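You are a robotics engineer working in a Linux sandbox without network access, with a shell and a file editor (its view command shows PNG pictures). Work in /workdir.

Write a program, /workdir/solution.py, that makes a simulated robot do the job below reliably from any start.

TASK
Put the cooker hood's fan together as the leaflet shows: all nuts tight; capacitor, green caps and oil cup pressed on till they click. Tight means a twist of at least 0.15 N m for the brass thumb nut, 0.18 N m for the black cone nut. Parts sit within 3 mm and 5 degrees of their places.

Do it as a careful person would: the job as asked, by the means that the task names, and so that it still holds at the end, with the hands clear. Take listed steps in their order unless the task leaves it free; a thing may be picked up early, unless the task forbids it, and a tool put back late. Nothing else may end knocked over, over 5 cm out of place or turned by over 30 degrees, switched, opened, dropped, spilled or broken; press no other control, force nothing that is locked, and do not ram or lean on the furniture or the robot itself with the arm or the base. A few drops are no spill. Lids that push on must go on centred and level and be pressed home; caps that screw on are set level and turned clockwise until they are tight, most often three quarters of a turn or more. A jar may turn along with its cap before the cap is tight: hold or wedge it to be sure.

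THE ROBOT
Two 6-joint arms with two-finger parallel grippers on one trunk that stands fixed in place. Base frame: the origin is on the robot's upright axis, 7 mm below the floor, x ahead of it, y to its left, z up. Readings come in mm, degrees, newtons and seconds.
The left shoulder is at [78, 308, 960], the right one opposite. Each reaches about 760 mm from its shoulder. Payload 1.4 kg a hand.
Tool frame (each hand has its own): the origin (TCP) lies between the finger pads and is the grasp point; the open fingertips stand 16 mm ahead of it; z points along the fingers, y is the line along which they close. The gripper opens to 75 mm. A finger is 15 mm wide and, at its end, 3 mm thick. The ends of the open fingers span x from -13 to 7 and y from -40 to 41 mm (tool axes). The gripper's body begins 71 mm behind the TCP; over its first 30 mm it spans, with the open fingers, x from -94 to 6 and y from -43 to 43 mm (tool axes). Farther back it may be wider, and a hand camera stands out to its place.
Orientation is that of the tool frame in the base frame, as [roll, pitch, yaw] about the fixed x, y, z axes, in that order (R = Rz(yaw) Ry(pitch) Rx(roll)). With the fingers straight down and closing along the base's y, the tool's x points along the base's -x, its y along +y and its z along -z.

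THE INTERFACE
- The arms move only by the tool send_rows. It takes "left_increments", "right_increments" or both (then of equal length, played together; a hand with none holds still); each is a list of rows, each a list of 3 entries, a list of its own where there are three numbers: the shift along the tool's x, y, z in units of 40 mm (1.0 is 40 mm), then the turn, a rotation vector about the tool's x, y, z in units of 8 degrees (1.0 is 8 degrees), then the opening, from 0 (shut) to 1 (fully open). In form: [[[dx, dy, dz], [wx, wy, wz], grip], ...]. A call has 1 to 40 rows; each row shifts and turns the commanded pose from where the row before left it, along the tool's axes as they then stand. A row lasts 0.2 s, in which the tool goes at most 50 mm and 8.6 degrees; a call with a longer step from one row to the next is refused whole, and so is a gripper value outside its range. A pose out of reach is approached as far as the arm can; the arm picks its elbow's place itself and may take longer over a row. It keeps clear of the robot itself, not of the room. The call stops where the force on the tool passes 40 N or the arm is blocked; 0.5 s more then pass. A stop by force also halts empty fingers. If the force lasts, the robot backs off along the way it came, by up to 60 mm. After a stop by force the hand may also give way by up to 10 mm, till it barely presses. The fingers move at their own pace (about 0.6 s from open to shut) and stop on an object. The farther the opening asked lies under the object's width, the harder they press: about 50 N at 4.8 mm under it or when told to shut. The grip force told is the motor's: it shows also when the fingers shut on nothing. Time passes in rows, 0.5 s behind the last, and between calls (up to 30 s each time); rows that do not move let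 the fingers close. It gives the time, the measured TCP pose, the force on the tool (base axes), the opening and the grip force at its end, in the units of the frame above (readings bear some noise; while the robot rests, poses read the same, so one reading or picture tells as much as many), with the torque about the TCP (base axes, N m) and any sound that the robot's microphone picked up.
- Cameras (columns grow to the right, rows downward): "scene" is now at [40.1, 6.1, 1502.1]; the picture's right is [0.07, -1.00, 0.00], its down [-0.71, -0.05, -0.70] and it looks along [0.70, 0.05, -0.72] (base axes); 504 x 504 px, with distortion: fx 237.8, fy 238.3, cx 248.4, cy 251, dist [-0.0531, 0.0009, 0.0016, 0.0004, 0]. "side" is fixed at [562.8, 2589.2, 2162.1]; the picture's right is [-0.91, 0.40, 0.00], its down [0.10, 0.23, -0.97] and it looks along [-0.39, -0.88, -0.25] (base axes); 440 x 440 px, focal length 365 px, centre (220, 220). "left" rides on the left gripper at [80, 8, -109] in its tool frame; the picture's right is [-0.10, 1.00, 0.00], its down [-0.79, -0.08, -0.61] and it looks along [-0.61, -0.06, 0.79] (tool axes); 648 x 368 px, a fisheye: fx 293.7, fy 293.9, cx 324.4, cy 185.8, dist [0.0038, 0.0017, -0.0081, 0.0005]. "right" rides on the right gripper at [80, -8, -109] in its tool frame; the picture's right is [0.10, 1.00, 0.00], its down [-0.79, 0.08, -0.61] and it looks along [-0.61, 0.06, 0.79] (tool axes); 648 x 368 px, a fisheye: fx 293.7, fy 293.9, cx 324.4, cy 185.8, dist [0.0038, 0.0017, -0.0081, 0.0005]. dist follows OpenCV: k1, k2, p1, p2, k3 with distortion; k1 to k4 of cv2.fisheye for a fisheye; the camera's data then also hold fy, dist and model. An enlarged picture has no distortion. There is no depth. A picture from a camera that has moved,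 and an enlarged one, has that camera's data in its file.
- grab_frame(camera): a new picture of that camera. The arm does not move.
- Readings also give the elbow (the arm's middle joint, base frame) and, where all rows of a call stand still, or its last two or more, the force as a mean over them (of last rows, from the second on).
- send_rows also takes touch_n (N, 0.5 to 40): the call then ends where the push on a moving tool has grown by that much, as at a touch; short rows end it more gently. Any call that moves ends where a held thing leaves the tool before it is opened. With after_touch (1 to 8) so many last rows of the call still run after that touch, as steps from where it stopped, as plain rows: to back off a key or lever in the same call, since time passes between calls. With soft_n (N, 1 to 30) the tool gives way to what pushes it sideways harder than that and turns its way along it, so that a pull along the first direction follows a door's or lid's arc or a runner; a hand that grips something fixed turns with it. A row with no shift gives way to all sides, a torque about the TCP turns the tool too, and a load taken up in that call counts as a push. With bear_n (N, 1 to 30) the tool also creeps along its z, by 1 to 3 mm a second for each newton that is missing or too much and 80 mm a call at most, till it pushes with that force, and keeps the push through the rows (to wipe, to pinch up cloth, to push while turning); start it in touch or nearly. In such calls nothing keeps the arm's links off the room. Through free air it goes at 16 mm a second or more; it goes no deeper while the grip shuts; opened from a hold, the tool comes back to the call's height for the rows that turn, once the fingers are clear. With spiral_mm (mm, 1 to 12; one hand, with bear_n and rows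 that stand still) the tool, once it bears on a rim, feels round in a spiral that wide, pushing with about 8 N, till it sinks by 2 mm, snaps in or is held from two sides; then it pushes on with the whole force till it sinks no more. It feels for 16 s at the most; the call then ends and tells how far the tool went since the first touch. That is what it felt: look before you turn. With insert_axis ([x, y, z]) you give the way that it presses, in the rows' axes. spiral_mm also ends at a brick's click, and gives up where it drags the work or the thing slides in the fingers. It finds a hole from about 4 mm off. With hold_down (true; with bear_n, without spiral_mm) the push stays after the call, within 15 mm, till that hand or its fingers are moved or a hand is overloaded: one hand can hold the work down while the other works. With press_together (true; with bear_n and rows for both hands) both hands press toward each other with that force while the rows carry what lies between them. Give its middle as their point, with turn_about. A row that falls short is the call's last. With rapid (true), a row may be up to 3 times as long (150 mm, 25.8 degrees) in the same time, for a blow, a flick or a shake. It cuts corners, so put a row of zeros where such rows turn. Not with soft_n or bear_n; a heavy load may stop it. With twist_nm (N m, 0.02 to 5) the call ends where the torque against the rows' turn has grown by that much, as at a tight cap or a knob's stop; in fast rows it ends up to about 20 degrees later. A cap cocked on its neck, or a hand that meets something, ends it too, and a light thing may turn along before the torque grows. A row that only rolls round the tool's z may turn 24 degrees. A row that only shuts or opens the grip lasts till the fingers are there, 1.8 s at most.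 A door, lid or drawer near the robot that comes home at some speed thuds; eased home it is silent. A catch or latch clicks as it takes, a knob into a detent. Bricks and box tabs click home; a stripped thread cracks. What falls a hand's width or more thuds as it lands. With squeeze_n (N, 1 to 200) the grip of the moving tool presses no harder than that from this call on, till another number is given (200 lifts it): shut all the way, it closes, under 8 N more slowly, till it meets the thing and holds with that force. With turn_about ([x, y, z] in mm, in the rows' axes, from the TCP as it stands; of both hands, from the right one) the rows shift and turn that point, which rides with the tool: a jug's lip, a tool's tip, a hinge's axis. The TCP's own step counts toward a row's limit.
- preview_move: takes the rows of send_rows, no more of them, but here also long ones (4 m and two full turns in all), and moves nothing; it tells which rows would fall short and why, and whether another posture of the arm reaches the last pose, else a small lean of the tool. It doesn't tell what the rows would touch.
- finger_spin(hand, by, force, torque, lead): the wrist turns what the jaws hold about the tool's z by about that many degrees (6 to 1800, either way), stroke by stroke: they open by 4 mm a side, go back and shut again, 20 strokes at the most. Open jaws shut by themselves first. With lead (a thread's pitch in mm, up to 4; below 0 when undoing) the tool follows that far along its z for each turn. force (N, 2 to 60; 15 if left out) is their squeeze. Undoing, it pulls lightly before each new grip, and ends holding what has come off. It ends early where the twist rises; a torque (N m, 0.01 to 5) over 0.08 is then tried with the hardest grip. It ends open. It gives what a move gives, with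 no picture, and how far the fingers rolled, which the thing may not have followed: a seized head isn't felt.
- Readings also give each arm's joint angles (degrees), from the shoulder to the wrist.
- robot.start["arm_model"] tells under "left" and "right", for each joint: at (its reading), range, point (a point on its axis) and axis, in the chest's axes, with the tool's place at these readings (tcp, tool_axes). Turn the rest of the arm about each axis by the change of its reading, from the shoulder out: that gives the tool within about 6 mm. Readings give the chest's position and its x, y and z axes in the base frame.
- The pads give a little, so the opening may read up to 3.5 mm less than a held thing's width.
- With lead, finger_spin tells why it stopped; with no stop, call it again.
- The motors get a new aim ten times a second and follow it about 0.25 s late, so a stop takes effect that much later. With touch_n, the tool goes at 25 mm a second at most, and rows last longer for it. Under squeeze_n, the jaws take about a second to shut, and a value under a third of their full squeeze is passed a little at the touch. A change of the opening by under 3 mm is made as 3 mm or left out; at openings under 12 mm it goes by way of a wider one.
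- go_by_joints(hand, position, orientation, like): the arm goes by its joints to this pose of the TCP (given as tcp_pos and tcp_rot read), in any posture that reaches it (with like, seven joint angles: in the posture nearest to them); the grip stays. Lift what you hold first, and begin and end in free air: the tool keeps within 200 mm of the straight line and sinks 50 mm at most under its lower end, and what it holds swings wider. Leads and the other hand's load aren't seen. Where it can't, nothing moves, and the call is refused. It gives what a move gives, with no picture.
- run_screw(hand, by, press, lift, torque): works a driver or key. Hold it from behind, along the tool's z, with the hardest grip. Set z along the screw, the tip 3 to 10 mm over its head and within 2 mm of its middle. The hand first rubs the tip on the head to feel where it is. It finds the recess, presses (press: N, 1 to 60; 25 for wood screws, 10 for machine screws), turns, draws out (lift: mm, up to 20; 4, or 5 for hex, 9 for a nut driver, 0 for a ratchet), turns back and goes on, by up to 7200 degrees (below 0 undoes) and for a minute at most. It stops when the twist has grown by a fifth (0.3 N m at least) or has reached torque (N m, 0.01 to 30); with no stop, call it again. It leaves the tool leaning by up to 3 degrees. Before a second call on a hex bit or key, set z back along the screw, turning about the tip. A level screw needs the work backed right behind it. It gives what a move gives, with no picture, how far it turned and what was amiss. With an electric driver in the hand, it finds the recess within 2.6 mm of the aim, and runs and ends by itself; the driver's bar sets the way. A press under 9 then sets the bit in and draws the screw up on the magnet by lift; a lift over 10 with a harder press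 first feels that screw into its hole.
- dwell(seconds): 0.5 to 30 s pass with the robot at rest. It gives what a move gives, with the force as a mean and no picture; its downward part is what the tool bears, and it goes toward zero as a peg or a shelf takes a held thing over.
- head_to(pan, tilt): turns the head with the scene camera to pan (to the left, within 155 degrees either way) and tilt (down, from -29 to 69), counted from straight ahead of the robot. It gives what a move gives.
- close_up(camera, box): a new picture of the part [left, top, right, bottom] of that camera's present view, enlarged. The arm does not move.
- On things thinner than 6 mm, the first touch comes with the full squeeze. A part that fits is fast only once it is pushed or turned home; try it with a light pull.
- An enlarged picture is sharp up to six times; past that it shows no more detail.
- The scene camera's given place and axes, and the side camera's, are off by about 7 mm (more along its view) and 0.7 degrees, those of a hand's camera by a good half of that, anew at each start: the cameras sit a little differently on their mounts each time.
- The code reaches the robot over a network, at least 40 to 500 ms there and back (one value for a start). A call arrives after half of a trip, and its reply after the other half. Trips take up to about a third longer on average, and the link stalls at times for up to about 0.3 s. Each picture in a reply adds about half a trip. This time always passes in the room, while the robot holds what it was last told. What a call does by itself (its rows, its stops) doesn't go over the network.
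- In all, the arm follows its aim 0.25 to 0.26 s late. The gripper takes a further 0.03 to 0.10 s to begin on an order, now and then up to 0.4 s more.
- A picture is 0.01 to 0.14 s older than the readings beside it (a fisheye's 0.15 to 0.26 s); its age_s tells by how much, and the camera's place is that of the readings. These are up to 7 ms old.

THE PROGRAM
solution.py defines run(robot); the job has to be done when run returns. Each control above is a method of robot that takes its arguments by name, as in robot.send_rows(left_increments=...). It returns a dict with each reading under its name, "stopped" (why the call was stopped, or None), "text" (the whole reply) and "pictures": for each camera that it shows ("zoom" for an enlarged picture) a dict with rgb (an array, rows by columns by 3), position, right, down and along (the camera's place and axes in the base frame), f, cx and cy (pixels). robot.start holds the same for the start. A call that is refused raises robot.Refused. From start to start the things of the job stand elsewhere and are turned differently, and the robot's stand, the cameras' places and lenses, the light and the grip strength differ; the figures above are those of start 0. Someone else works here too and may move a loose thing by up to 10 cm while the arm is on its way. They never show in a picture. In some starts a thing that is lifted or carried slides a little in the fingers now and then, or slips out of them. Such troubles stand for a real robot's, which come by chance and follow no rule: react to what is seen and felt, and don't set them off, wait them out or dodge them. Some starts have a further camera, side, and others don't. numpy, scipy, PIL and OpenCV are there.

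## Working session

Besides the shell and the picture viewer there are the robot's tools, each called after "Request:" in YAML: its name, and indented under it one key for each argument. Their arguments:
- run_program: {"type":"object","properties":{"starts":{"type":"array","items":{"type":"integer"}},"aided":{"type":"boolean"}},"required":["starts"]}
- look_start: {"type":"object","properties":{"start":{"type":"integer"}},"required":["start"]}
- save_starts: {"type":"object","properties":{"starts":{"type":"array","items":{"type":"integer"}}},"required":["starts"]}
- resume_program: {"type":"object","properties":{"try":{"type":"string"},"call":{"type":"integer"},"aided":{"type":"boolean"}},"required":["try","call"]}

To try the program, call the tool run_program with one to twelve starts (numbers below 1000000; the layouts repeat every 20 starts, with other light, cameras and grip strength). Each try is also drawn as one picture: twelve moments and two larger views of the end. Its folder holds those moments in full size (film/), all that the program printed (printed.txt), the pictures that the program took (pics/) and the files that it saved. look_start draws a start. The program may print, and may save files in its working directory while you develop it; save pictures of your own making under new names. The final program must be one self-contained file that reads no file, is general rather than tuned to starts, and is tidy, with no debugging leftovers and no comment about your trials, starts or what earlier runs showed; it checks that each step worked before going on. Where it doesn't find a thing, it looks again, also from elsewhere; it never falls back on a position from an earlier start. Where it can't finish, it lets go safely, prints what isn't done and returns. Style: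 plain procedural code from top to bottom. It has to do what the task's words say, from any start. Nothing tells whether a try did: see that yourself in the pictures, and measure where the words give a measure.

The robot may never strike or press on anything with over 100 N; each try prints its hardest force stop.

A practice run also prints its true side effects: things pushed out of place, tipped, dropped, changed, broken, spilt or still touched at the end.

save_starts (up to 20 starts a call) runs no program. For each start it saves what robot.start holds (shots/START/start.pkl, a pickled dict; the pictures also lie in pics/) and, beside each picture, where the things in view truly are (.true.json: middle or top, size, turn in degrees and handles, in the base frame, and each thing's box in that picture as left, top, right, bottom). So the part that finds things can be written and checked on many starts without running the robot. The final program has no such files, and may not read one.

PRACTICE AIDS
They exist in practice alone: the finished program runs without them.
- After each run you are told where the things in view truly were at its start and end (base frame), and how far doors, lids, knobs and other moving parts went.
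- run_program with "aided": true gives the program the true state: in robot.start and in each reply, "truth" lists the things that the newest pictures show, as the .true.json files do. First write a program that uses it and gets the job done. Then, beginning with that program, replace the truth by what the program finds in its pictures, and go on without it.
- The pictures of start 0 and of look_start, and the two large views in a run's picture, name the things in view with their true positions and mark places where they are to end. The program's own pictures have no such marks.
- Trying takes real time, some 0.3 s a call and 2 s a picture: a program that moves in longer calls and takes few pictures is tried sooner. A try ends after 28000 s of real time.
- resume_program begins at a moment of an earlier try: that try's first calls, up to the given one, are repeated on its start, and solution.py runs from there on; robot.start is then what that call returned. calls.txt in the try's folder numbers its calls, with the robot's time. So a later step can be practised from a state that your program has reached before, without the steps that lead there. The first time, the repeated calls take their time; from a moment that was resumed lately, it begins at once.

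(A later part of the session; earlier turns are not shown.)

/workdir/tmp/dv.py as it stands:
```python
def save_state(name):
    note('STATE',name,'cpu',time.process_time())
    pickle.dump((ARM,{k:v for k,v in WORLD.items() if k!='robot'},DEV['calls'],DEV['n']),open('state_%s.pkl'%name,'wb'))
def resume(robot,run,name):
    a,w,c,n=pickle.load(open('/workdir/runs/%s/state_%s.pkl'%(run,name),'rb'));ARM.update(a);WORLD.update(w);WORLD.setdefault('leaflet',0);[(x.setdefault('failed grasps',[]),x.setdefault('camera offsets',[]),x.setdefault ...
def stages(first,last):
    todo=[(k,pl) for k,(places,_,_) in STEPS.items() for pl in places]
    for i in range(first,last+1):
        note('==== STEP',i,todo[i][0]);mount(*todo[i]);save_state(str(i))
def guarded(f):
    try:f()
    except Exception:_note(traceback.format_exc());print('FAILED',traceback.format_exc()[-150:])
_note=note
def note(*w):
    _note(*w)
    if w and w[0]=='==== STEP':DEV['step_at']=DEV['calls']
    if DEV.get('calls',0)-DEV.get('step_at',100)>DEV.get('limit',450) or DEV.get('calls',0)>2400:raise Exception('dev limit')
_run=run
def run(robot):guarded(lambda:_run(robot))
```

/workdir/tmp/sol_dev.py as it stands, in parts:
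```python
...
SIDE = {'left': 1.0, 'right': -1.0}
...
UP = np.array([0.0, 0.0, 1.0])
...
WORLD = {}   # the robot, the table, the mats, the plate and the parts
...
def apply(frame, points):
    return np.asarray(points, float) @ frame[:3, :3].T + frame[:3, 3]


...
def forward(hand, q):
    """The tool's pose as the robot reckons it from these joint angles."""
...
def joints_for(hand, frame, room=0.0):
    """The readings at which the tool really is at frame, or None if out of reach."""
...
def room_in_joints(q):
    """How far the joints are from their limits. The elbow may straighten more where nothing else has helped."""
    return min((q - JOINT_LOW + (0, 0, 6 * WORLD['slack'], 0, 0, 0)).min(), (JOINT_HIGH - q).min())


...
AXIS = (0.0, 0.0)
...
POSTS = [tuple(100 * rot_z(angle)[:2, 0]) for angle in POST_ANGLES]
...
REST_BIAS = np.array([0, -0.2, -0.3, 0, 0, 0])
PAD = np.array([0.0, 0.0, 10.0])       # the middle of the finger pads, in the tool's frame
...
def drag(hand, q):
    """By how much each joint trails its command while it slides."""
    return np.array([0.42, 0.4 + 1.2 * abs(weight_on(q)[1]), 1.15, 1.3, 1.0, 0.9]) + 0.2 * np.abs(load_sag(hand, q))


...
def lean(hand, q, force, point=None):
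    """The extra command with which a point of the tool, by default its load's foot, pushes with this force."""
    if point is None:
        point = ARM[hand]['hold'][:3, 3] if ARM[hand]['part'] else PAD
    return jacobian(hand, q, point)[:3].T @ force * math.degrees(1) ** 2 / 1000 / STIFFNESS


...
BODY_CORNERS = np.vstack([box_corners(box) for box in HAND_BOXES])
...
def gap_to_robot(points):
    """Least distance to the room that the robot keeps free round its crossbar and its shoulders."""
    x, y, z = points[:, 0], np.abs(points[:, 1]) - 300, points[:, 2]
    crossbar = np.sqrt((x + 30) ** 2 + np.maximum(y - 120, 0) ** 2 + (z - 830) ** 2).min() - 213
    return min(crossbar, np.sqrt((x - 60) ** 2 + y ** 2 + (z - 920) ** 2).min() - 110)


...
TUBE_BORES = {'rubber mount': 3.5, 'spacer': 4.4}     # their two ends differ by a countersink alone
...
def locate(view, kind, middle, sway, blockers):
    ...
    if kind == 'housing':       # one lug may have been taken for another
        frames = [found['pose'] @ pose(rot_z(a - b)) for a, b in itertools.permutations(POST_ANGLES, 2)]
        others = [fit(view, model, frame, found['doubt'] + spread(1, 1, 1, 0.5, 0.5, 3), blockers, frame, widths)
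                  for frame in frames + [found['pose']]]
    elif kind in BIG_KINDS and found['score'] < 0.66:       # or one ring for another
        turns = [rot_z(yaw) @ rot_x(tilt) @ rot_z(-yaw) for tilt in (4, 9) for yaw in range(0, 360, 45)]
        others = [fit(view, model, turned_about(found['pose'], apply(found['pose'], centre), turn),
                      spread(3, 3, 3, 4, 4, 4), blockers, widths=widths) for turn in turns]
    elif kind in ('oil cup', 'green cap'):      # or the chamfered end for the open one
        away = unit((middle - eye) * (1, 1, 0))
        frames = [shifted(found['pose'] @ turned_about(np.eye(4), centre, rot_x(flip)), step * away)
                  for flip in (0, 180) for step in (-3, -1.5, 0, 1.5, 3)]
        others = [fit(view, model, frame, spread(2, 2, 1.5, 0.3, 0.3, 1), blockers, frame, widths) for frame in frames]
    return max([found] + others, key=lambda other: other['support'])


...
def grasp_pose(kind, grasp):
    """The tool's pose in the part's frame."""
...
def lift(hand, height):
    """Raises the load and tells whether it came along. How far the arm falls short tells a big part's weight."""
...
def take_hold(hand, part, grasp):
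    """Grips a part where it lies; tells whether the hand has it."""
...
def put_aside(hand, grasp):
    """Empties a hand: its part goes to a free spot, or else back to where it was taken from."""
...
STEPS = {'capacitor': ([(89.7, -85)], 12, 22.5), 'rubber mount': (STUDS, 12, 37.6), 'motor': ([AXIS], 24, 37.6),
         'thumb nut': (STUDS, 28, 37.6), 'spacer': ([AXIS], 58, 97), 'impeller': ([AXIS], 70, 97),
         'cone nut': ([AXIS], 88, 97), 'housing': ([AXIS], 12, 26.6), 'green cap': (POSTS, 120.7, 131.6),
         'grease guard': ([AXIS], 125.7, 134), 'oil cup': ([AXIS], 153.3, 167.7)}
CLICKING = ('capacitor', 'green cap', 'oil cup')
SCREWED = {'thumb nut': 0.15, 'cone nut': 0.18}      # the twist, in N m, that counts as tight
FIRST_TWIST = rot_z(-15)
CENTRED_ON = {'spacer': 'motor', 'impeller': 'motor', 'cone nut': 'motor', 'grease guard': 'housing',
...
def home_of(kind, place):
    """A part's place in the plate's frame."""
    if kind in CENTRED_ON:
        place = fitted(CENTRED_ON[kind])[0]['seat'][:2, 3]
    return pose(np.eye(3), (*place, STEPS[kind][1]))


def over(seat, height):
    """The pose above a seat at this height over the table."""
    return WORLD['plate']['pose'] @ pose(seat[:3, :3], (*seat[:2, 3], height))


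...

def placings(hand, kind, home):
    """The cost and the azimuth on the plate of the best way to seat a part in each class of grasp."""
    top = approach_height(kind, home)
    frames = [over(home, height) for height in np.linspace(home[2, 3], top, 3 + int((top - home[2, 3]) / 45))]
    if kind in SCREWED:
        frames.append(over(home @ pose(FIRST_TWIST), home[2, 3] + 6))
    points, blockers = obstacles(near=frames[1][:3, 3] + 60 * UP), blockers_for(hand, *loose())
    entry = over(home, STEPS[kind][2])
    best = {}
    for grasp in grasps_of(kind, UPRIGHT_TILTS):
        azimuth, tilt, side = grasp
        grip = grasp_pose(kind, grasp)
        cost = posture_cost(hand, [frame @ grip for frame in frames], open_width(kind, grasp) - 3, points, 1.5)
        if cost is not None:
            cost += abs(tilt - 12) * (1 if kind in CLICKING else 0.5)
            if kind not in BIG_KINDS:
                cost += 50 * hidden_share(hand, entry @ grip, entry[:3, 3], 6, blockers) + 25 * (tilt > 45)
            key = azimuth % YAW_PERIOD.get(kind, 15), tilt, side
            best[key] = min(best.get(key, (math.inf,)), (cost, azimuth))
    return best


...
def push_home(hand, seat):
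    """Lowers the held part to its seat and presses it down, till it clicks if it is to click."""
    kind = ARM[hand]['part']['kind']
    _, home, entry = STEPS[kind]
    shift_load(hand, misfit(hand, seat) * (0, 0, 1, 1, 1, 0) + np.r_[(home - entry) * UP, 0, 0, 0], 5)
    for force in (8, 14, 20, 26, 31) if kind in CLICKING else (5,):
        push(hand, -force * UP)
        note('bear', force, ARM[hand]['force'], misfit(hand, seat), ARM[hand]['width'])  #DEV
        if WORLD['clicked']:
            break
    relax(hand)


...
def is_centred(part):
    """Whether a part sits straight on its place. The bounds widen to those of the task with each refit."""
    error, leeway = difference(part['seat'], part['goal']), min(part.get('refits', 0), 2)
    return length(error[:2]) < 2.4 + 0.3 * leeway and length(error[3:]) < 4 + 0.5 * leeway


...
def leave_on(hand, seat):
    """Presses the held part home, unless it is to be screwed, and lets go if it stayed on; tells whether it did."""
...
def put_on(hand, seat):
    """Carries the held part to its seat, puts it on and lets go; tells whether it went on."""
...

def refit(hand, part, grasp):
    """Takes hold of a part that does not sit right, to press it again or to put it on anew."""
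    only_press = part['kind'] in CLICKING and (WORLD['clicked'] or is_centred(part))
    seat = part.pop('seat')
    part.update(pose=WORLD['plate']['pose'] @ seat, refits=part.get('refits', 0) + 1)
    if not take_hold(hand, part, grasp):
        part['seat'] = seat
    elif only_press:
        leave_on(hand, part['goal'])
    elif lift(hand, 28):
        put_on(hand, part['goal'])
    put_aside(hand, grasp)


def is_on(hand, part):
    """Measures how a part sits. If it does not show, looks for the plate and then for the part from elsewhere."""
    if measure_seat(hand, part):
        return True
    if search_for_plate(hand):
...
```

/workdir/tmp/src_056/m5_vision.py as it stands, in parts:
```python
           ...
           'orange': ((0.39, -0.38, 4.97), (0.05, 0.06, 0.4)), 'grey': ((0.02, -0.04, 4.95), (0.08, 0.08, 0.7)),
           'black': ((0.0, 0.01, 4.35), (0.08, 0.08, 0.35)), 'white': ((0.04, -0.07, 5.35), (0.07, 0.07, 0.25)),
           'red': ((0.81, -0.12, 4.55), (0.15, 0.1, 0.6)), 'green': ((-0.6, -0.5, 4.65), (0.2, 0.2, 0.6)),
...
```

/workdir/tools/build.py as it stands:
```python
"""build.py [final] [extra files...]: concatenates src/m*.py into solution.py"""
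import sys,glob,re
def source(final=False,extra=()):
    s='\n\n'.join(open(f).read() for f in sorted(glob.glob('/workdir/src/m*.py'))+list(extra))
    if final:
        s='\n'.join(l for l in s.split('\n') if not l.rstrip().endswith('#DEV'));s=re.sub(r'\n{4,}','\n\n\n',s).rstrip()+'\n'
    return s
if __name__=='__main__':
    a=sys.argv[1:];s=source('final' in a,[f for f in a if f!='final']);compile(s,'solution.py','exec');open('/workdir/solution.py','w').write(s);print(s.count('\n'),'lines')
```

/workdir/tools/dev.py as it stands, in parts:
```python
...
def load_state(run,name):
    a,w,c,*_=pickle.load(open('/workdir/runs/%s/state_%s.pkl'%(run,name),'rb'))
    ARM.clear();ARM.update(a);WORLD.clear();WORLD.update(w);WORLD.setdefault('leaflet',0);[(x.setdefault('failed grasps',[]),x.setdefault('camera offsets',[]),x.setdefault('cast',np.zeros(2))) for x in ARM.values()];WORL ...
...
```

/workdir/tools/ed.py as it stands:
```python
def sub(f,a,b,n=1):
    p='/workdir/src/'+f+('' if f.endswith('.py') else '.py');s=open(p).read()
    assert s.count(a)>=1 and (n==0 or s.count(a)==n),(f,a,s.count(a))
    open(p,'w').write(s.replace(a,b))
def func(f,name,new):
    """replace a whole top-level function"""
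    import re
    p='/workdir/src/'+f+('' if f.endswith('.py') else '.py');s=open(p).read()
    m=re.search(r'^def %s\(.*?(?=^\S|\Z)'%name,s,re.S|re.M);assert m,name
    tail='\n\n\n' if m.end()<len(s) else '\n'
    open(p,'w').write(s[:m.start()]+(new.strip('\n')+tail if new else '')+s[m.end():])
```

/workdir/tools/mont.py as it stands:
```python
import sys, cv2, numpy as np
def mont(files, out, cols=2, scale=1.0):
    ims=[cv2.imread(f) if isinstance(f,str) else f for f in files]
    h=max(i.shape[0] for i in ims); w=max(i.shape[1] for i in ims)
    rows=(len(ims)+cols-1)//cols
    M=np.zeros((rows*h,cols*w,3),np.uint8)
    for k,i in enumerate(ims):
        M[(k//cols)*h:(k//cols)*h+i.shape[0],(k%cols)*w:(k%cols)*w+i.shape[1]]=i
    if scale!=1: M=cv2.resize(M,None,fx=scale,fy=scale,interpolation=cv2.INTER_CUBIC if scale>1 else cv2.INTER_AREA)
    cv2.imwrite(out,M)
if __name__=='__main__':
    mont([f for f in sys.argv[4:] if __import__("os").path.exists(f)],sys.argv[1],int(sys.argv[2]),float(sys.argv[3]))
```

```bash
cd /workdir && grep -n go_by_joints runs/056_start233/calls.txt | awk '{print $1}' | cut -d: -f2 | tr '\n' ' '; grep -n "JOINT_LOW\|JOINT_HIGH" src/m1_geometry.py | head -3; cp solution.py tmp/final_keep.py; cat > solution.py <<'E'
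def run(robot):
    print(robot.start['text'])
E
```

```text
1 5 1175 1176 1178 1179 1181 1182 1184 1185 1206 1207 1209 1210 1212 1213 1215 1216 1233 1234 1236 1237 1239 1240 1242 1243 89:JOINT_LOW = np.array([-100.0, -60, 41, -83, 10, -112])
90:JOINT_HIGH = np.array([100.0, 110, 160, 83.5, 170, 112])
186:    return min((q - JOINT_LOW + (0, 0, 6 * WORLD['slack'], 0, 0, 0)).min(), (JOINT_HIGH - q).min())
```

Request:
resume_program:
  try: "056_start233"
  call: 1174

```text
start 233: the program ran to its end; ended at 2679 s after 0 calls; force stops 0; side effects: hf clip2 is still touched; picture: runs/057_start233/film.png
truly, at the start (base frame, mm): fan back plate middle [554.0, -70.0, 801.0], turned -97.0 degrees; fan motor middle [347.0, -257.0, 783.0], turned 58.0 degrees; rubber mount middle [361.0, 113.0, 742.0], turned -29.0 degrees; rubber mount middle [501.0, 76.0, 745.0], turned 172.0 degrees; rubber mount middle [420.0, 224.0, 752.0], turned -97.0 degrees; white shaft spacer middle [529.0, -458.0, 752.0], turned 73.0 degrees; fan impeller middle [556.0, -304.0, 767.0], turned 160.0 degrees; fan housing middle [618.0, 368.0, 807.0], turned -44.0 degrees; grease guard middle [621.0, -527.0, 764.0], turned 84.0 degrees; brass thumb nut middle [427.0, 278.0, 755.0], turned -97.0 degrees; brass thumb nut middle [417.0, 346.0, 755.0], turned 83.0 degrees; brass thumb nut middle [428.0, 397.0, 755.0], turned -64.0 degrees; black cone nut middle [526.0, -516.0, 761.0], turned 174.0 degrees; green push cap middle [522.0, 143.0, 755.0], turned -169.0 degrees; green push cap middle [594.0, 152.0, 755.0], turned 127.0 degrees; green push cap middle [569.0, 70.0, 744.0], turned 170.0 degrees
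truly, at the end (base frame, mm): fan back plate middle [442.0, -41.0, 801.0], turned -96.0 degrees; fan motor middle [432.0, -55.0, 797.0], turned 144.0 degrees; rubber mount middle [503.0, -48.0, 754.0], turned -21.0 degrees; rubber mount middle [405.0, -92.0, 754.0], turned 46.0 degrees; rubber mount middle [417.0, 16.0, 754.0], turned -116.0 degrees; white shaft spacer middle [441.0, -42.0, 800.0], turned 111.0 degrees; fan impeller middle [442.0, -42.0, 827.0], turned -177.0 degrees; fan housing middle [440.0, -40.0, 809.0], turned -96.0 degrees; grease guard middle [621.0, -527.0, 764.0], turned 84.0 degrees; brass thumb nut middle [406.0, -91.0, 773.0], turned -143.0 degrees; brass thumb nut middle [504.0, -48.0, 773.0], turned 42.0 degrees; brass thumb nut middle [417.0, 16.0, 773.0], turned -129.0 degrees; black cone nut middle [442.0, -42.0, 839.0], turned -155.0 degrees; green push cap middle [466.0, -138.0, 865.0], turned 171.0 degrees; green push cap middle [487.0, 48.0, 865.0], turned 110.0 degrees; green push cap middle [343.0, -30.0, 867.0], turned 158.0 degrees
clock: 2678.6
left_tcp_pos: [326.1, -28.0, 881.0]
left_tcp_rot: [-172.9, 55.4, 151.2]
left_contact_force: [1.2, -1.1, 6.6]
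left_wrist_torque: [-0.01, -0.03, 0.04]
left_width: 14.7
left_gripper_force: 26.7
left_joint angles: [55.1, 9.4, 0.0, 135.6, -19.4, 104.6, 15.1]
left_elbow: [96.2, 248.1, 1220.2]
left hand out of reach, approached as far as the arm can: row 1 (row 1: the arm would meet the robot's body; short by 18.0 mm and 3.0 degrees)
right_tcp_pos: [270.4, -396.1, 1056.6]
right_tcp_rot: [179.8, 20.2, 155.3]
right_contact_force: [-0.8, 0.1, 0.9]
right_wrist_torque: [-0.01, -0.02, 0.03]
right_width: 39.2
right_gripper_force: 0.1
right_joint angles: [-24.7, -15.1, 0.0, 99.8, 75.1, 89.7, -0.1]
right_elbow: [15.7, -280.0, 1215.1]
left joints allow a turn about the tool's z of: [110.0, 0.0]
chest position: [-0.1, -0.1, 960.0]
chest axes: [[1.0, 0.0, 0.0], [0.0, 1.0, 0.0001], [0.0, -0.0001, 1.0]]
```

```bash
cd /workdir && cp tmp/final_keep.py solution.py && cat > tools/u75.py <<'E'
from dev import *
load_state('055_start225','12')
hand='left'
q=np.array([55.1, 9.4, 135.6, -19.4, 104.6, 15.1])
for f in (0,8,14,20,26,31):
    strain=lean(hand,q,-f*UP,PAD)
    aim=q+REST_BIAS+strain+np.clip(strain,-1,1)*drag(hand,q)
    print(f,aim.round(1),room_in_joints(aim).round(1),gap_to_robot(apply(forward(hand,aim),BODY_CORNERS)).round(1),forward(hand,aim)[:3,3].round())
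E
cd tools && python3 u75.py; cat u64.py
```

```text
0 [ 55.1   9.2 135.3 -19.4 104.6  15.1] 24.7 -2.7 [328. -30. 884.]
8 [ 55.1  12.8 138.5 -10.  102.8  14.8] 21.5 -40.2 [290.  16. 818.]
14 [ 55.1  14.6 140.1  -3.9 102.   14.6] 19.9 -59.7 [265.  47. 790.]
20 [ 55.1  16.3 141.7   2.1 101.4  14.4] 18.3 -77.8 [240.  81. 769.]
26 [ 55.1  18.1 143.3   8.2 100.7  14.2] 16.7 -93.8 [213. 116. 755.]
31 [ 55.1  19.6 144.6  13.2 100.1  14.1] 15.4 -105.1 [191. 146. 748.]
"""dry run of the planner on saved stock states, with random tumbles (SEED=n)"""
from dev import *
import dev
exec(open('u10.py').read().split('import dev\n')[1].split('for s in map')[0].replace("ok=travel(hand,joints_for(hand,shifted(tool,28*UP)))","ok=travel_above(hand,tool,28)").replace("ok=travel(hand,joints_for(hand,shifted(frame@invert(ARM[hand]['hold']),22*UP),-3))","ok=travel_above(hand,frame@invert(ARM[hand]['hold']),22)"))
def tumble(p,rng):
    k=p['kind'];S=SHAPES[k];pts=obstacles(p)
    for _ in range(200):
        R=rot_z(rng.uniform(0,360))@rot_x(0 if k in BIG_KINDS+('oil cup',) else 90 if k=='capacitor' else rng.choice([0,90,90,180*(k!='cone nut')]))
        m=middle_of(p)+rot_z(rng.uniform(0,360))[:,0]*rng.uniform(30,100);L=levels_near(m,min(S['girth'],81))
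        if len(L)>1 or L[0]>WORLD['table']+11 or not on_bench(m,min(S['girth'],81)+5):continue
        m[2]=L[0]+resting_height(k,R);f=pose(R,m-R@S['centre']);sk=apply(f,S['skin'])[::3]
        near=pts[np.linalg.norm(pts-m,axis=1)<S['size']+10]
        if len(near) and (np.linalg.norm(near[:,None]-sk,axis=2).min()<7):continue
        if any(length((middle_of(o)-m)[:2])<max(LOOKS[o['kind']][3],LOOKS[k][3]) for o in loose() if o is not p):continue
        p['pose']=f;return
for run in sys.argv[1:]:
    load_state(run,'stock');OUT=[];t=time.time();WORLD['surprise']=None
    seed=int(os.environ.get('SEED',0));rng=np.random.default_rng(seed*1000+int(run[-3:]))
    if seed:
        for i in rng.choice(len(WORLD['parts']),5,replace=False):tumble(WORLD['parts'][i],rng)
    good=True
    try:
        bring_plate()
        for k,(places,_,_) in STEPS.items():
            OUT.append(k.split()[-1][:5].upper())
            if not loose(k):break
            for pl in places[:len(loose(k))]:
                if k=='housing':clear_for_housing()
                pickle.dump((ARM,WORLD,0,0),open('/workdir/runs/%s/state_dry%d.pkl'%(run,seed),'wb'))
                h,p,g=fetch_and_put_on(k,pl)
                if k in SCREWED:p['goal']=p['seat'];h,t_,a=widest_stroke(p);OUT.append('S%s%d/%d'%(h[0],t_,a[0]-a[-1]))
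    except RuntimeError as e:OUT.append('FAIL '+str(e));good=False
    s=' '.join(OUT)
    print(run[-3:],WORLD['plate']['pose'][:2,3].round(),'%.0fs'%(time.time()-t),s[-330:] if not good or '!' in s or os.environ.get('V') else 'ok %d %s'%(s.count(' v'),[o for o in OUT if o[:2] in('Sl','Sr')]),flush=True)
```

```bash
cd /workdir && cat > /tmp/e.py <<'E'
from ed import *
sub('m8b_seat','''def placings(hand, kind, home):''','''def room_to_press(hand, tool):
    """How far the command for a hard push down, which lies well beyond the tool, keeps off the arm's limits."""
    q = joints_for(hand, tool)
    aim = q + lean(hand, q, -PRESSES[-1] * UP, PAD)
    return min(3 * room_in_joints(aim), gap_to_robot(apply(forward(hand, aim), BODY_CORNERS)))


def placings(hand, kind, home):''')
sub('m8b_seat','''            cost += abs(tilt - 12) * (1 if kind in CLICKING else 0.5)
''','''            cost += 0.5 * abs(tilt - 12)
            if kind in CLICKING:
                cost += 0.5 * abs(tilt - 12) + 2 * max(0, -room_to_press(hand, frames[0] @ grip))
''')
sub('m8b_seat','''CLICKING = ('capacitor', 'green cap', 'oil cup')
''','''CLICKING = ('capacitor', 'green cap', 'oil cup')
PRESSES = (8, 14, 20, 26, 31)       # the pushes, in newtons, that are tried till such a part clicks
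''')
sub('m8b_seat','for force in (8, 14, 20, 26, 31) if','for force in PRESSES if')
E
cd tools && PYTHONPATH=.:$PYTHONPATH python3 /tmp/e.py && cat > u76.py <<'E'
from dev import *
for run in sys.argv[1:]:
    for st,kind,places in (('plate','capacitor',STEPS['capacitor'][0]),('11','green cap',POSTS),('15','oil cup',[AXIS])):
        load_state(run,st)
        for pl in places:
            home=home_of(kind,pl);out=[]
            for hand in SIDE:
                w=placings(hand,kind,home)
                best=sorted((c,k,a) for k,(c,a) in w.items())[:4]
                out.append(hand[0]+' '+' '.join('t%d:%d(%d)'%(k[1],c,room_to_press(hand,over(home,home[2,3])@grasp_pose(kind,(a,k[1],k[2])))) for c,k,a in best))
            print(run[-3:],kind[:5],' | '.join(out),flush=True)
E
ls -d ../runs/055* | tr '\n' ' '; python3 u76.py 055_start225 055_start239 055_start226 2>&1 | tail -20
```

```text
../runs/055_start219 ../runs/055_start220 ../runs/055_start221 ../runs/055_start222 ../runs/055_start225 ../runs/055_start226 ../runs/055_start229 ../runs/055_start231 ../runs/055_start232 ../runs/055_start235 ../runs/055_start236 ../runs/055_start239 225 capac l t12:11(113) t6:16(114) t18:17(120) t0:21(85) | r 
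225 green l t12:7(63) t18:13(41) t6:14(83) t24:20(16) | r t30:27(29) t24:31(47) t36:33(13) t42:39(30)
225 green l t12:8(57) t18:15(80) t24:21(71) t30:28(25) | r t12:8(83) t18:14(93) t6:14(68) t24:20(73)
225 green l t18:14(60) t24:20(81) t30:26(101) t36:33(77) | r t36:35(68) t42:40(89) t48:72(115) t54:77(122)
225 oil c l t12:4(63) t18:11(78) t24:17(78) t6:17(47) | r t24:18(57) t30:24(79) t36:30(40) t42:36(19)
239 capac l t12:10(56) t6:16(0) t6:19(66) t0:22(21) | r t12:10(56) t18:16(52) t0:22(14) t24:23(48)
239 green l t12:9(76) t18:14(90) t6:14(63) t24:20(75) | r t30:26(62) t36:33(41) t42:39(108) t-36:66(23)
239 green l t12:9(91) t18:15(67) t6:16(92) t24:20(41) | r 
239 green l t12:7(7) t6:14(27) t18:16(0) t0:20(46) | r t24:20(9) t30:29(36) t36:33(9) t42:39(0)
239 oil c l t12:4(81) t6:9(71) t18:10(77) t0:16(58) | r t42:36(27) t48:67(10) t54:73(25)
226 capac l t12:9(92) t12:10(12) t6:17(31) t6:19(103) | r t12:10(63) t6:16(14) t18:17(62) t0:22(36)
226 green l t24:19(75) t30:27(97) t18:29(44) t36:33(85) | r t18:14(59) t24:21(76) t30:25(82) t36:32(59)
226 green l t12:9(92) t6:15(84) t18:15(103) t24:22(92) | r t36:36(62) t42:39(44) t48:71(29) t54:128(-24)
226 green l t12:8(41) t6:14(57) t18:14(23) t0:20(73) | r t12:8(53) t18:14(42) t6:14(28) t24:20(30)
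226 oil c l t12:4(62) t18:11(77) t24:17(79) t6:20(46) | r t24:17(58) t30:24(54) t36:30(33) t42:36(13)
```

```bash
cd /workdir && cat > /tmp/e.py <<'E'
from ed import *
func('m9_run','refit','''def refit(hand, part, grasp):
    """Takes hold of a part that does not sit right, to press it again or to put it on anew; returns the hand."""
    only_press = part['kind'] in CLICKING and (WORLD['clicked'] or is_centred(part))
    seat = part.pop('seat')
    part.update(pose=WORLD['plate']['pose'] @ seat, refits=part.get('refits', 0) + 1)
    if only_press:
        ways = [(cost + 20 * (side != hand), side, (azimuth, *key[1:])) for side in SIDE
                for key, (cost, azimuth) in placings(side, part['kind'], part['goal']).items()]
        _, hand, grasp = min(ways, default=(0, hand, grasp))
    if not take_hold(hand, part, grasp):
        part['seat'] = seat
    elif only_press:
        leave_on(hand, part['goal'])
    elif lift(hand, 28):
        put_on(hand, part['goal'])
    put_aside(hand, grasp)
    return hand
''')
sub('m9_run','''            refit(hand, part, grasp)
''','''            hand = refit(hand, part, grasp)
''')
sub('m7_find','''    elif kind in ('oil cup', 'green cap'):      # or the chamfered end for the open one''','''    elif kind in ('oil cup', 'green cap', *TUBE_BORES):      # or one end for the other''')
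sub('m5_vision',"'white': ((0.04, -0.07, 5.35), (0.07, 0.07, 0.25))","'white': ((0.04, -0.07, 5.45), (0.07, 0.07, 0.28))")
E
cd tools && PYTHONPATH=.:$PYTHONPATH python3 /tmp/e.py; sync; cat u72.py; cat u58.py; sed -n 110,304p ../src/m5_vision.py
```

```text
from dev import *
import re
n_all=0;t0=time.time();gain=[]
for pat in sys.argv[1:]:
  for f in sorted(glob.glob('/workdir/runs/%s*/log.txt'%pat)):
    run=f.split('/')[3];state=None
    for l in open(f):
        m=re.search(r'STATE (\d+|plate|stock) ',l)
        if m:state=m[1]
        m=re.search(r'inspect (oil cup|green cap|thumb nut|cone nut|spacer|rubber mount|capacitor) (\w+) (\d+) ([\d.]+) ([\d.]+)',l)
        if m and state and float(m[4])>0.4:
            kind,n=m[1],int(m[3])
            try:load_state(run,state);v=load_view(run,n)
            except Exception as e:continue
            c=back_project(v,np.array(v['rgb'].shape[1::-1])/2,WORLD['table']+6+SHAPES[kind]['centre'][2])
            if not loose(kind):continue
            part=min(loose(kind),key=lambda p:length(middle_of(p)-c))
            middle=middle_of(part) if length(middle_of(part)-c)<12 else c
            r=locate(v,kind,middle,5,blockers_for(v['hand'],part));n_all+=1;gain.append(r['score']-float(m[4]))
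            fold=(lambda t:min(t,180-t)) if kind in TUBE_BORES else (lambda t:t*(kind!="capacitor"))
            if abs(fold(tilt_of(r["pose"]))-fold(float(m[5])))>8 or abs(r['score']-float(m[4]))>0.12:print(run,kind,n,m[4],m[5],'-> %.2f %.1f'%(r['score'],tilt_of(r['pose'])))
print(n_all,time.time()-t0,np.mean(gain))
from dev import *
import re
DEV['log']=open('/dev/null','w') if not os.environ.get('V') else sys.stdout
for run in sys.argv[1:]:
    load_state(run,'stock'); s=int(run.split('start')[1])%20
    old=WORLD['parts']; WORLD['parts']=[]
    L=open('/workdir/runs/%s/log.txt'%run).read()
    n=pickle.load(open('/workdir/runs/%s/state_stock.pkl'%run,'rb'))[3]
    first=23 if n in(44,66) else (n-21 if n<60 else n-43)
    views=[load_view(run,i) for i in range(first,first+22)]
    t=time.time(); take_stock(views)
    T=truth(s); bad=[]
    for k,c,tilt,size in T:
        if k in LOOKS:
            d=min([length((middle_of(p)-c)[:2]) for p in loose(k)],default=999)
            if d>(25 if k in('housing','motor') else 12): bad.append((k,round(d),c.round()))
    print(run,n,len(WORLD['parts']),len(T),bad,'%.0fs'%(time.time()-t),flush=True)
def edge_maps(view):
    """Edge strength in each of eight directions, at a quarter of the picture's size."""
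    if 'edge_maps' not in view:
        gx, gy = gradients(view)
        xx, yy, xy = [cv2.pyrDown(cv2.transform(product, np.ones((1, 3)))) for product in (gx * gx, gy * gy, gx * gy)]
        view['edge_maps'] = []
        for angle in np.arange(8) * math.pi / 8:
            c, s = math.cos(angle), math.sin(angle)
            power = xx * (c * c) + yy * (s * s) + xy * (2 * c * s)
            strength = power / (power + 8) * np.square(np.square(power / (xx + yy + 1e-6)))
            coarse = cv2.dilate(strength, np.ones((3, 3), np.uint8))[::2, ::2]
            view['edge_maps'].append(cv2.GaussianBlur(coarse, (0, 0), 0.7))
    return view['edge_maps']


def hidden_by(shape, frame, points, eye):
    """Which points this solid hides from the eye."""
    back = np.linalg.inv(frame)
    points, eye = apply(back, points), apply(back, eye)
    far = np.linalg.norm(eye - points, axis=1, keepdims=True)
    rays = (eye - points) / far
    near = np.linalg.norm(np.cross(shape['centre'] - points, rays), axis=1) < shape['size']
    p, d, far = points[near], rays[near], far[near]
    level = shape['cones'][:, 3] == shape['cones'][:, 5]
    with np.errstate(all='ignore'):
        x, y, r0, z0, r1, _ = shape['cones'][level].T
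        t = (z0 - p[:, 2:]) / d[:, 2:]
        r = np.hypot(p[:, :1] + t * d[:, :1] - x, p[:, 1:2] + t * d[:, 1:2] - y)
        hit = ((t > 0.6) & (t < far) & ((r - r0) * (r - r1) < 0)).any(axis=1)
        x, y, r0, z0, r1, z1 = shape['cones'][~level].T
        slope = (r1 - r0) / (z1 - z0)
        x, y, r = p[:, :1] - x, p[:, 1:2] - y, r0 + slope * (p[:, 2:] - z0) - 0.02
        a = d[:, :1] ** 2 + d[:, 1:2] ** 2 - (slope * d[:, 2:]) ** 2
        b = x * d[:, :1] + y * d[:, 1:2] - r * slope * d[:, 2:]
        root = np.sqrt(b * b - a * (x * x + y * y - r * r))
        for t in ((root - b) / a, (-root - b) / a):
            z = p[:, 2:] + t * d[:, 2:]
            hit |= ((t > 0.6) & (t < far) & ((z - z0) * (z - z1) < 0)).any(axis=1)
        for low, high, turn in shape['blocks']:
            t0, t1 = (low + 0.02 - p @ turn) / (d @ turn), (high - 0.02 - p @ turn) / (d @ turn)
            enter, leave = np.minimum(t0, t1).max(axis=1), np.maximum(t0, t1).min(axis=1)
            hit |= (leave > enter) & (leave > 0.6) & (enter < far[:, 0])
    near[near] = hit
    return near


def is_hidden(view, points, solids):
    """Which points lie outside the picture, or behind the hand or one of these solids."""
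    hidden = ~is_free(view, project(view, points))
    for shape, frame in solids:
        hidden[~hidden] = hidden_by(shape, frame, points[~hidden], view['camera'][:3, 3])
    return hidden


def hidden_share(hand, tool, point, radius, blockers):
    """How much of a ball's top and sides these solids hide from the hand's camera."""
    eye, ball = apply(tool, CAMERA_MOUNT[hand][:3, 3]), point + radius * np.vstack([np.eye(3), -np.eye(3)[:2]])
    return np.any([hidden_by(shape, frame, ball, eye) for shape, frame in blockers], axis=0).mean()


def edges_of(shape, frame, eye):
    """Points and tangents of a solid's creases and of its silhouette from the eye."""
    eye = apply(np.linalg.inv(frame), eye)
    x, y, radius, z, slope, stretch = shape['walls'].T
    cosine = (radius + slope * (eye[2] - z)) / (np.hypot(eye[0] - x, eye[1] - y) + 1e-6)
    shown = np.einsum('nij,nj->ni', shape['flanks'], eye - shape['creases']).prod(axis=1) <= 0
    points, tangents = [shape['creases'][shown]], [shape['tangents'][shown]]
    for side in (1, -1):
        angle = np.arctan2(eye[1] - y, eye[0] - x) + side * np.arccos(np.clip(cosine, -1, 1))
        c, s, real = np.cos(angle), np.sin(angle), np.abs(cosine) < 1
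        points.append(np.c_[x + radius * c, y + radius * s, z][real])
        tangents.append(np.c_[slope * c * stretch, slope * s * stretch, stretch][real])
    return apply(frame, np.vstack(points)), np.vstack(tangents) @ frame[:3, :3].T


def outline(view, model, frame, blockers):
    """The visible edges of a model (shapes with their poses in it): points, pixels, normals, lengths."""
    eye = view['camera'][:3, 3]
    solids = [(shape, frame @ seat) for shape, seat in model]
    points, tangents = map(np.vstack, zip(*[edges_of(shape, at, eye) for shape, at in solids]))
    shown = ~is_hidden(view, points, list(blockers) + solids[::-1])
    points, pixels = points[shown], project(view, points[shown])
    along = project(view, points + 0.01 * tangents[shown]) - pixels
    lengths = np.linalg.norm(along, axis=1) + 1e-9
    return points, pixels, along[:, ::-1] * (1, -1) / lengths[:, None], 100 * lengths


def edges_across(view, pixels, normals, reach):
    """Offsets and strengths of the picture's edges along each normal."""
    steps = np.arange(-reach - 1, reach + 2)
    where = (pixels[:, None] + steps[:, None] * normals[:, None]).astype(np.float32)
    gx, gy = [cv2.remap(gradient, where, None, cv2.INTER_LINEAR) for gradient in gradients(view)]
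    power = np.square(gx * normals[:, None, :1] + gy * normals[:, None, 1:]).sum(axis=2)
    strength = power / (power + 4) * (power / ((gx * gx + gy * gy).sum(axis=2) + 1e-6)) ** 4
    size = np.sqrt(power)
    a, b, c = size[:, :-2], size[:, 1:-1], size[:, 2:]
    offsets = steps[1:-1] + np.clip(0.5 * (a - c) / np.minimum(a - 2 * b + c, -1e-6), -0.5, 0.5)
    return offsets, np.where((b >= a) & (b > c), strength[:, 1:-1], 0)


def pixel_rates(view, points):
    """How each point's pixel moves with the point."""
    axes = view['camera'][:3, :3].T
    seen = apply(invert(view['camera']), points)[..., None]
    return (axes[:2] - seen[..., :2, :] / seen[..., 2:, :] * axes[2]) * view['focal'] / seen[..., 2:, :]


def align(view, model, frame, doubt, blockers=()):
    """Slides the model's outline over the picture to where it matches best."""
    points, pixels, normals, _ = outline(view, model, frame, blockers)
    if len(points) < 10:
        return frame, 0.0
    rates = pixel_rates(view, points.mean(axis=0))
    scatter = rates @ doubt[:3, :3] @ rates.T + 4 * np.eye(2)
    reach = min(45, 1 + int(0.6 * math.sqrt(scatter.diagonal().max())))
    maps = [np.pad(strength, reach + 1) for strength in edge_maps(view)]
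    votes = np.zeros((2 * reach + 1, 2 * reach + 1), np.float32)
    bins = np.round(np.arctan2(normals[:, 1], normals[:, 0]) * 8 / math.pi).astype(int) % 8
    for (x, y), direction in zip((np.round(pixels / 4).astype(int) + 1).tolist(), bins.tolist()):
        votes += maps[direction][y:y + 2 * reach + 1, x:x + 2 * reach + 1]
    shifts = 4.0 * (np.indices(votes.shape)[::-1].reshape(2, -1).T - reach)
    scores = votes.ravel() / len(points) - 0.008 * (shifts @ np.linalg.inv(scatter) * shifts).sum(axis=1)
    best = shifts[scores.argmax()]
    return shifted(frame, doubt[:3, :3] @ rates.T @ np.linalg.solve(scatter, best)), scores.max()


def fit(view, model, expected, doubt, blockers=(), start=None, widths=(4, 2.5, 1.5, 1.0)):
    """Fits a model's pose to the picture's edges, given the expected pose and its covariance.

    The result's score is the share of the model's edges that the picture shows.
    """
    frame = align(view, model, expected, doubt, blockers)[0] if start is None else start
    middle = pose(np.eye(3), model[0][0]['centre'])
    trust = np.linalg.inv(doubt)
    for width in widths:
        points, pixels, normals, lengths = outline(view, model, frame, blockers)
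        if len(points) < 10:
            return {'pose': expected, 'doubt': doubt, 'score': 0.0, 'support': 0.0}
        local = apply(invert(frame), points)
        offsets, strengths = edges_across(view, pixels, normals, int(3 * width) + 1)
        lengths = np.minimum(lengths, 15)
        for _ in range(4):
            points, pivot = apply(frame, local), (frame @ middle)[:3, 3]
            misses = offsets - ((project(view, points) - pixels) * normals).sum(axis=1, keepdims=True)
            odds = strengths * np.exp(-0.5 * np.square(misses / width))
            total = odds.sum(axis=1)
            weights = total / (total + 0.25) * lengths / max(15, lengths.sum() / 80) / width
            slopes = np.einsum('ni,nij->nj', normals, pixel_rates(view, points))
            slopes = np.c_[slopes, np.radians(np.cross(points - pivot, slopes))]
            firmness = slopes.T @ (slopes * weights[:, None]) + trust
            pull = slopes.T @ (weights * (odds * misses).sum(axis=1) / (total + 1e-9))
            step = np.linalg.solve(firmness, pull + trust @ difference(expected @ middle, frame @ middle))
            frame = shifted(turned_about(frame, pivot, rotation_of(step[3:])), step[:3])
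    found = (strengths * np.exp(-0.5 * np.square(misses / 1.5))).max(axis=1)
    return {'pose': frame, 'doubt': np.linalg.inv(firmness), 'score': found @ lengths / lengths.sum(),
            'support': (found - 0.25) @ lengths}


def model_of(kind):
    return [(SHAPES[kind], np.eye(4))]


def blockers_for(hand, *but):
    """The solids that may stand between this hand's camera and what it looks at."""
    solids = [(SHAPES[thing['kind']], pose_of(thing)) for thing in things(*but)]
    solids += [(make_shape([], [((2 - x, 2 - y, 0), (x - 2, y - 2, z - 2.5), 0)], 80), frame)
               for frame, (x, y, z) in WORLD['mats']]
    load = load_of(hand)
    return solids + ([(load[0], tool_now(hand) @ load[1])] if load else [])


def viewpoints(hand, point, nearest, farthest, count, askew=10):
    """Random postures from which the hand's camera has a point in its open field."""
    random = WORLD['random']
    back = invert(camera_mount(hand, ARM[hand]['calibration']))
    bearing = heading(point - shoulder(hand))
    found = []
    for _ in range(60 * count):
        gaze = (rot_z(bearing + random.uniform(-60, 60)) @ rot_y(180 - random.uniform(12, 62))
                @ rot_z(90 + random.uniform(-2, 2) * askew))
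        axes = gaze @ rot_x(-random.uniform(4, 20)) @ rot_y(random.uniform(-askew, askew))
        q = joints_for(hand, pose(axes, point - gaze[:, 2] * random.uniform(nearest, farthest)) @ back, 3)
        if q is not None:
            found.append(q)
        if len(found) == count:
            break
    return found
def show(view, label, *items):  #DEV
    image = view['rgb'][..., ::-1].copy()  #DEV
    for model, frame, *rest in items:  #DEV
        for u in outline(view, model, frame, *(rest or [()]))[1]: cv2.circle(image, tuple(np.round(u * 8).astype(int)), 10, (255, 0, 255), -1, cv2.LINE_AA, 3)  #DEV
    image = image[::-1, ::-1].copy()  #DEV
    for colour, thick in (((0, 0, 0), 6), ((255, 255, 255), 2)): cv2.putText(image, '%d %s' % (view['n'], label), (8, 634), 0, 1.1, colour, thick)  #DEV
    if DEV['save']: cv2.imwrite('v%03d.jpg' % view['n'], image)  #DEV
    return image  #DEV
```

```bash
cd /workdir/tools && (timeout 550 python3 u72.py 055 > /tmp/u72.txt 2>&1 &) ; timeout 550 python3 u58.py 055_start219 055_start220 055_start221 055_start222 055_start225 055_start226 055_start229 055_start231 055_start232 055_start235 055_start236 055_start239 2>&1 | cut -c1-200; cat /tmp/u72.txt | tail -30
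```

```text
055_start219 46 17 16 [] 26s
055_start220 46 17 16 [] 25s
055_start221 68 15 16 [('rubber mount', 179, array([607., 211., 757.])), ('green cap', 320, array([616., 248., 760.]))] 26s
055_start222 46 17 16 [] 44s
055_start225 46 17 16 [] 29s
055_start226 46 17 16 [] 39s
055_start229 46 17 16 [] 44s
055_start231 46 17 16 [] 37s
055_start232 46 17 16 [] 27s
055_start235 46 17 16 [] 37s
055_start236 46 17 16 [] 41s
055_start239 46 17 16 [] 35s
055_start219 green cap 275 0.76 0.24 -> 0.91 0.2
055_start219 oil cup 331 0.58 179.47 -> 0.85 0.6
055_start219 oil cup 334 0.59 179.46 -> 0.88 0.6
055_start220 rubber mount 83 0.82 0.24 -> 0.94 0.2
055_start220 green cap 263 0.76 179.85 -> 0.93 0.1
055_start221 green cap 294 0.75 0.09 -> 0.89 0.2
055_start221 oil cup 348 0.64 0.26 -> 0.85 0.3
055_start222 spacer 212 0.55 90.35 -> 0.32 89.9
055_start222 spacer 260 0.78 0.29 -> 0.96 179.7
055_start222 oil cup 390 0.7 15.98 -> 0.88 16.0
055_start225 green cap 336 0.73 179.81 -> 0.89 0.2
055_start231 rubber mount 104 0.76 0.21 -> 0.95 179.8
055_start231 oil cup 339 0.63 179.61 -> 0.85 0.4
055_start231 oil cup 342 0.55 179.59 -> 0.87 0.5
055_start231 oil cup 344 0.54 179.69 -> 0.82 0.4
055_start231 oil cup 346 0.52 179.42 -> 0.85 0.6
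055_start231 oil cup 349 0.59 179.63 -> 0.82 0.4
055_start232 rubber mount 73 0.77 0.26 -> 0.92 0.4
055_start232 rubber mount 111 0.76 0.21 -> 0.91 0.2
055_start235 spacer 205 0.83 0.25 -> 0.97 0.3
055_start235 oil cup 362 0.71 0.47 -> 0.85 0.5
055_start236 spacer 206 0.74 0.12 -> 0.93 179.8
055_start239 green cap 336 0.71 0.26 -> 0.90 0.3
206 188.57608222961426 0.02886361263811418
```

```bash
cd /workdir && python3 tools/build.py tmp/dv.py
df -h /workdir | tail -1; sync
```

```text
2887 lines
/dev/vda        252G   13G   69G  16% /
```

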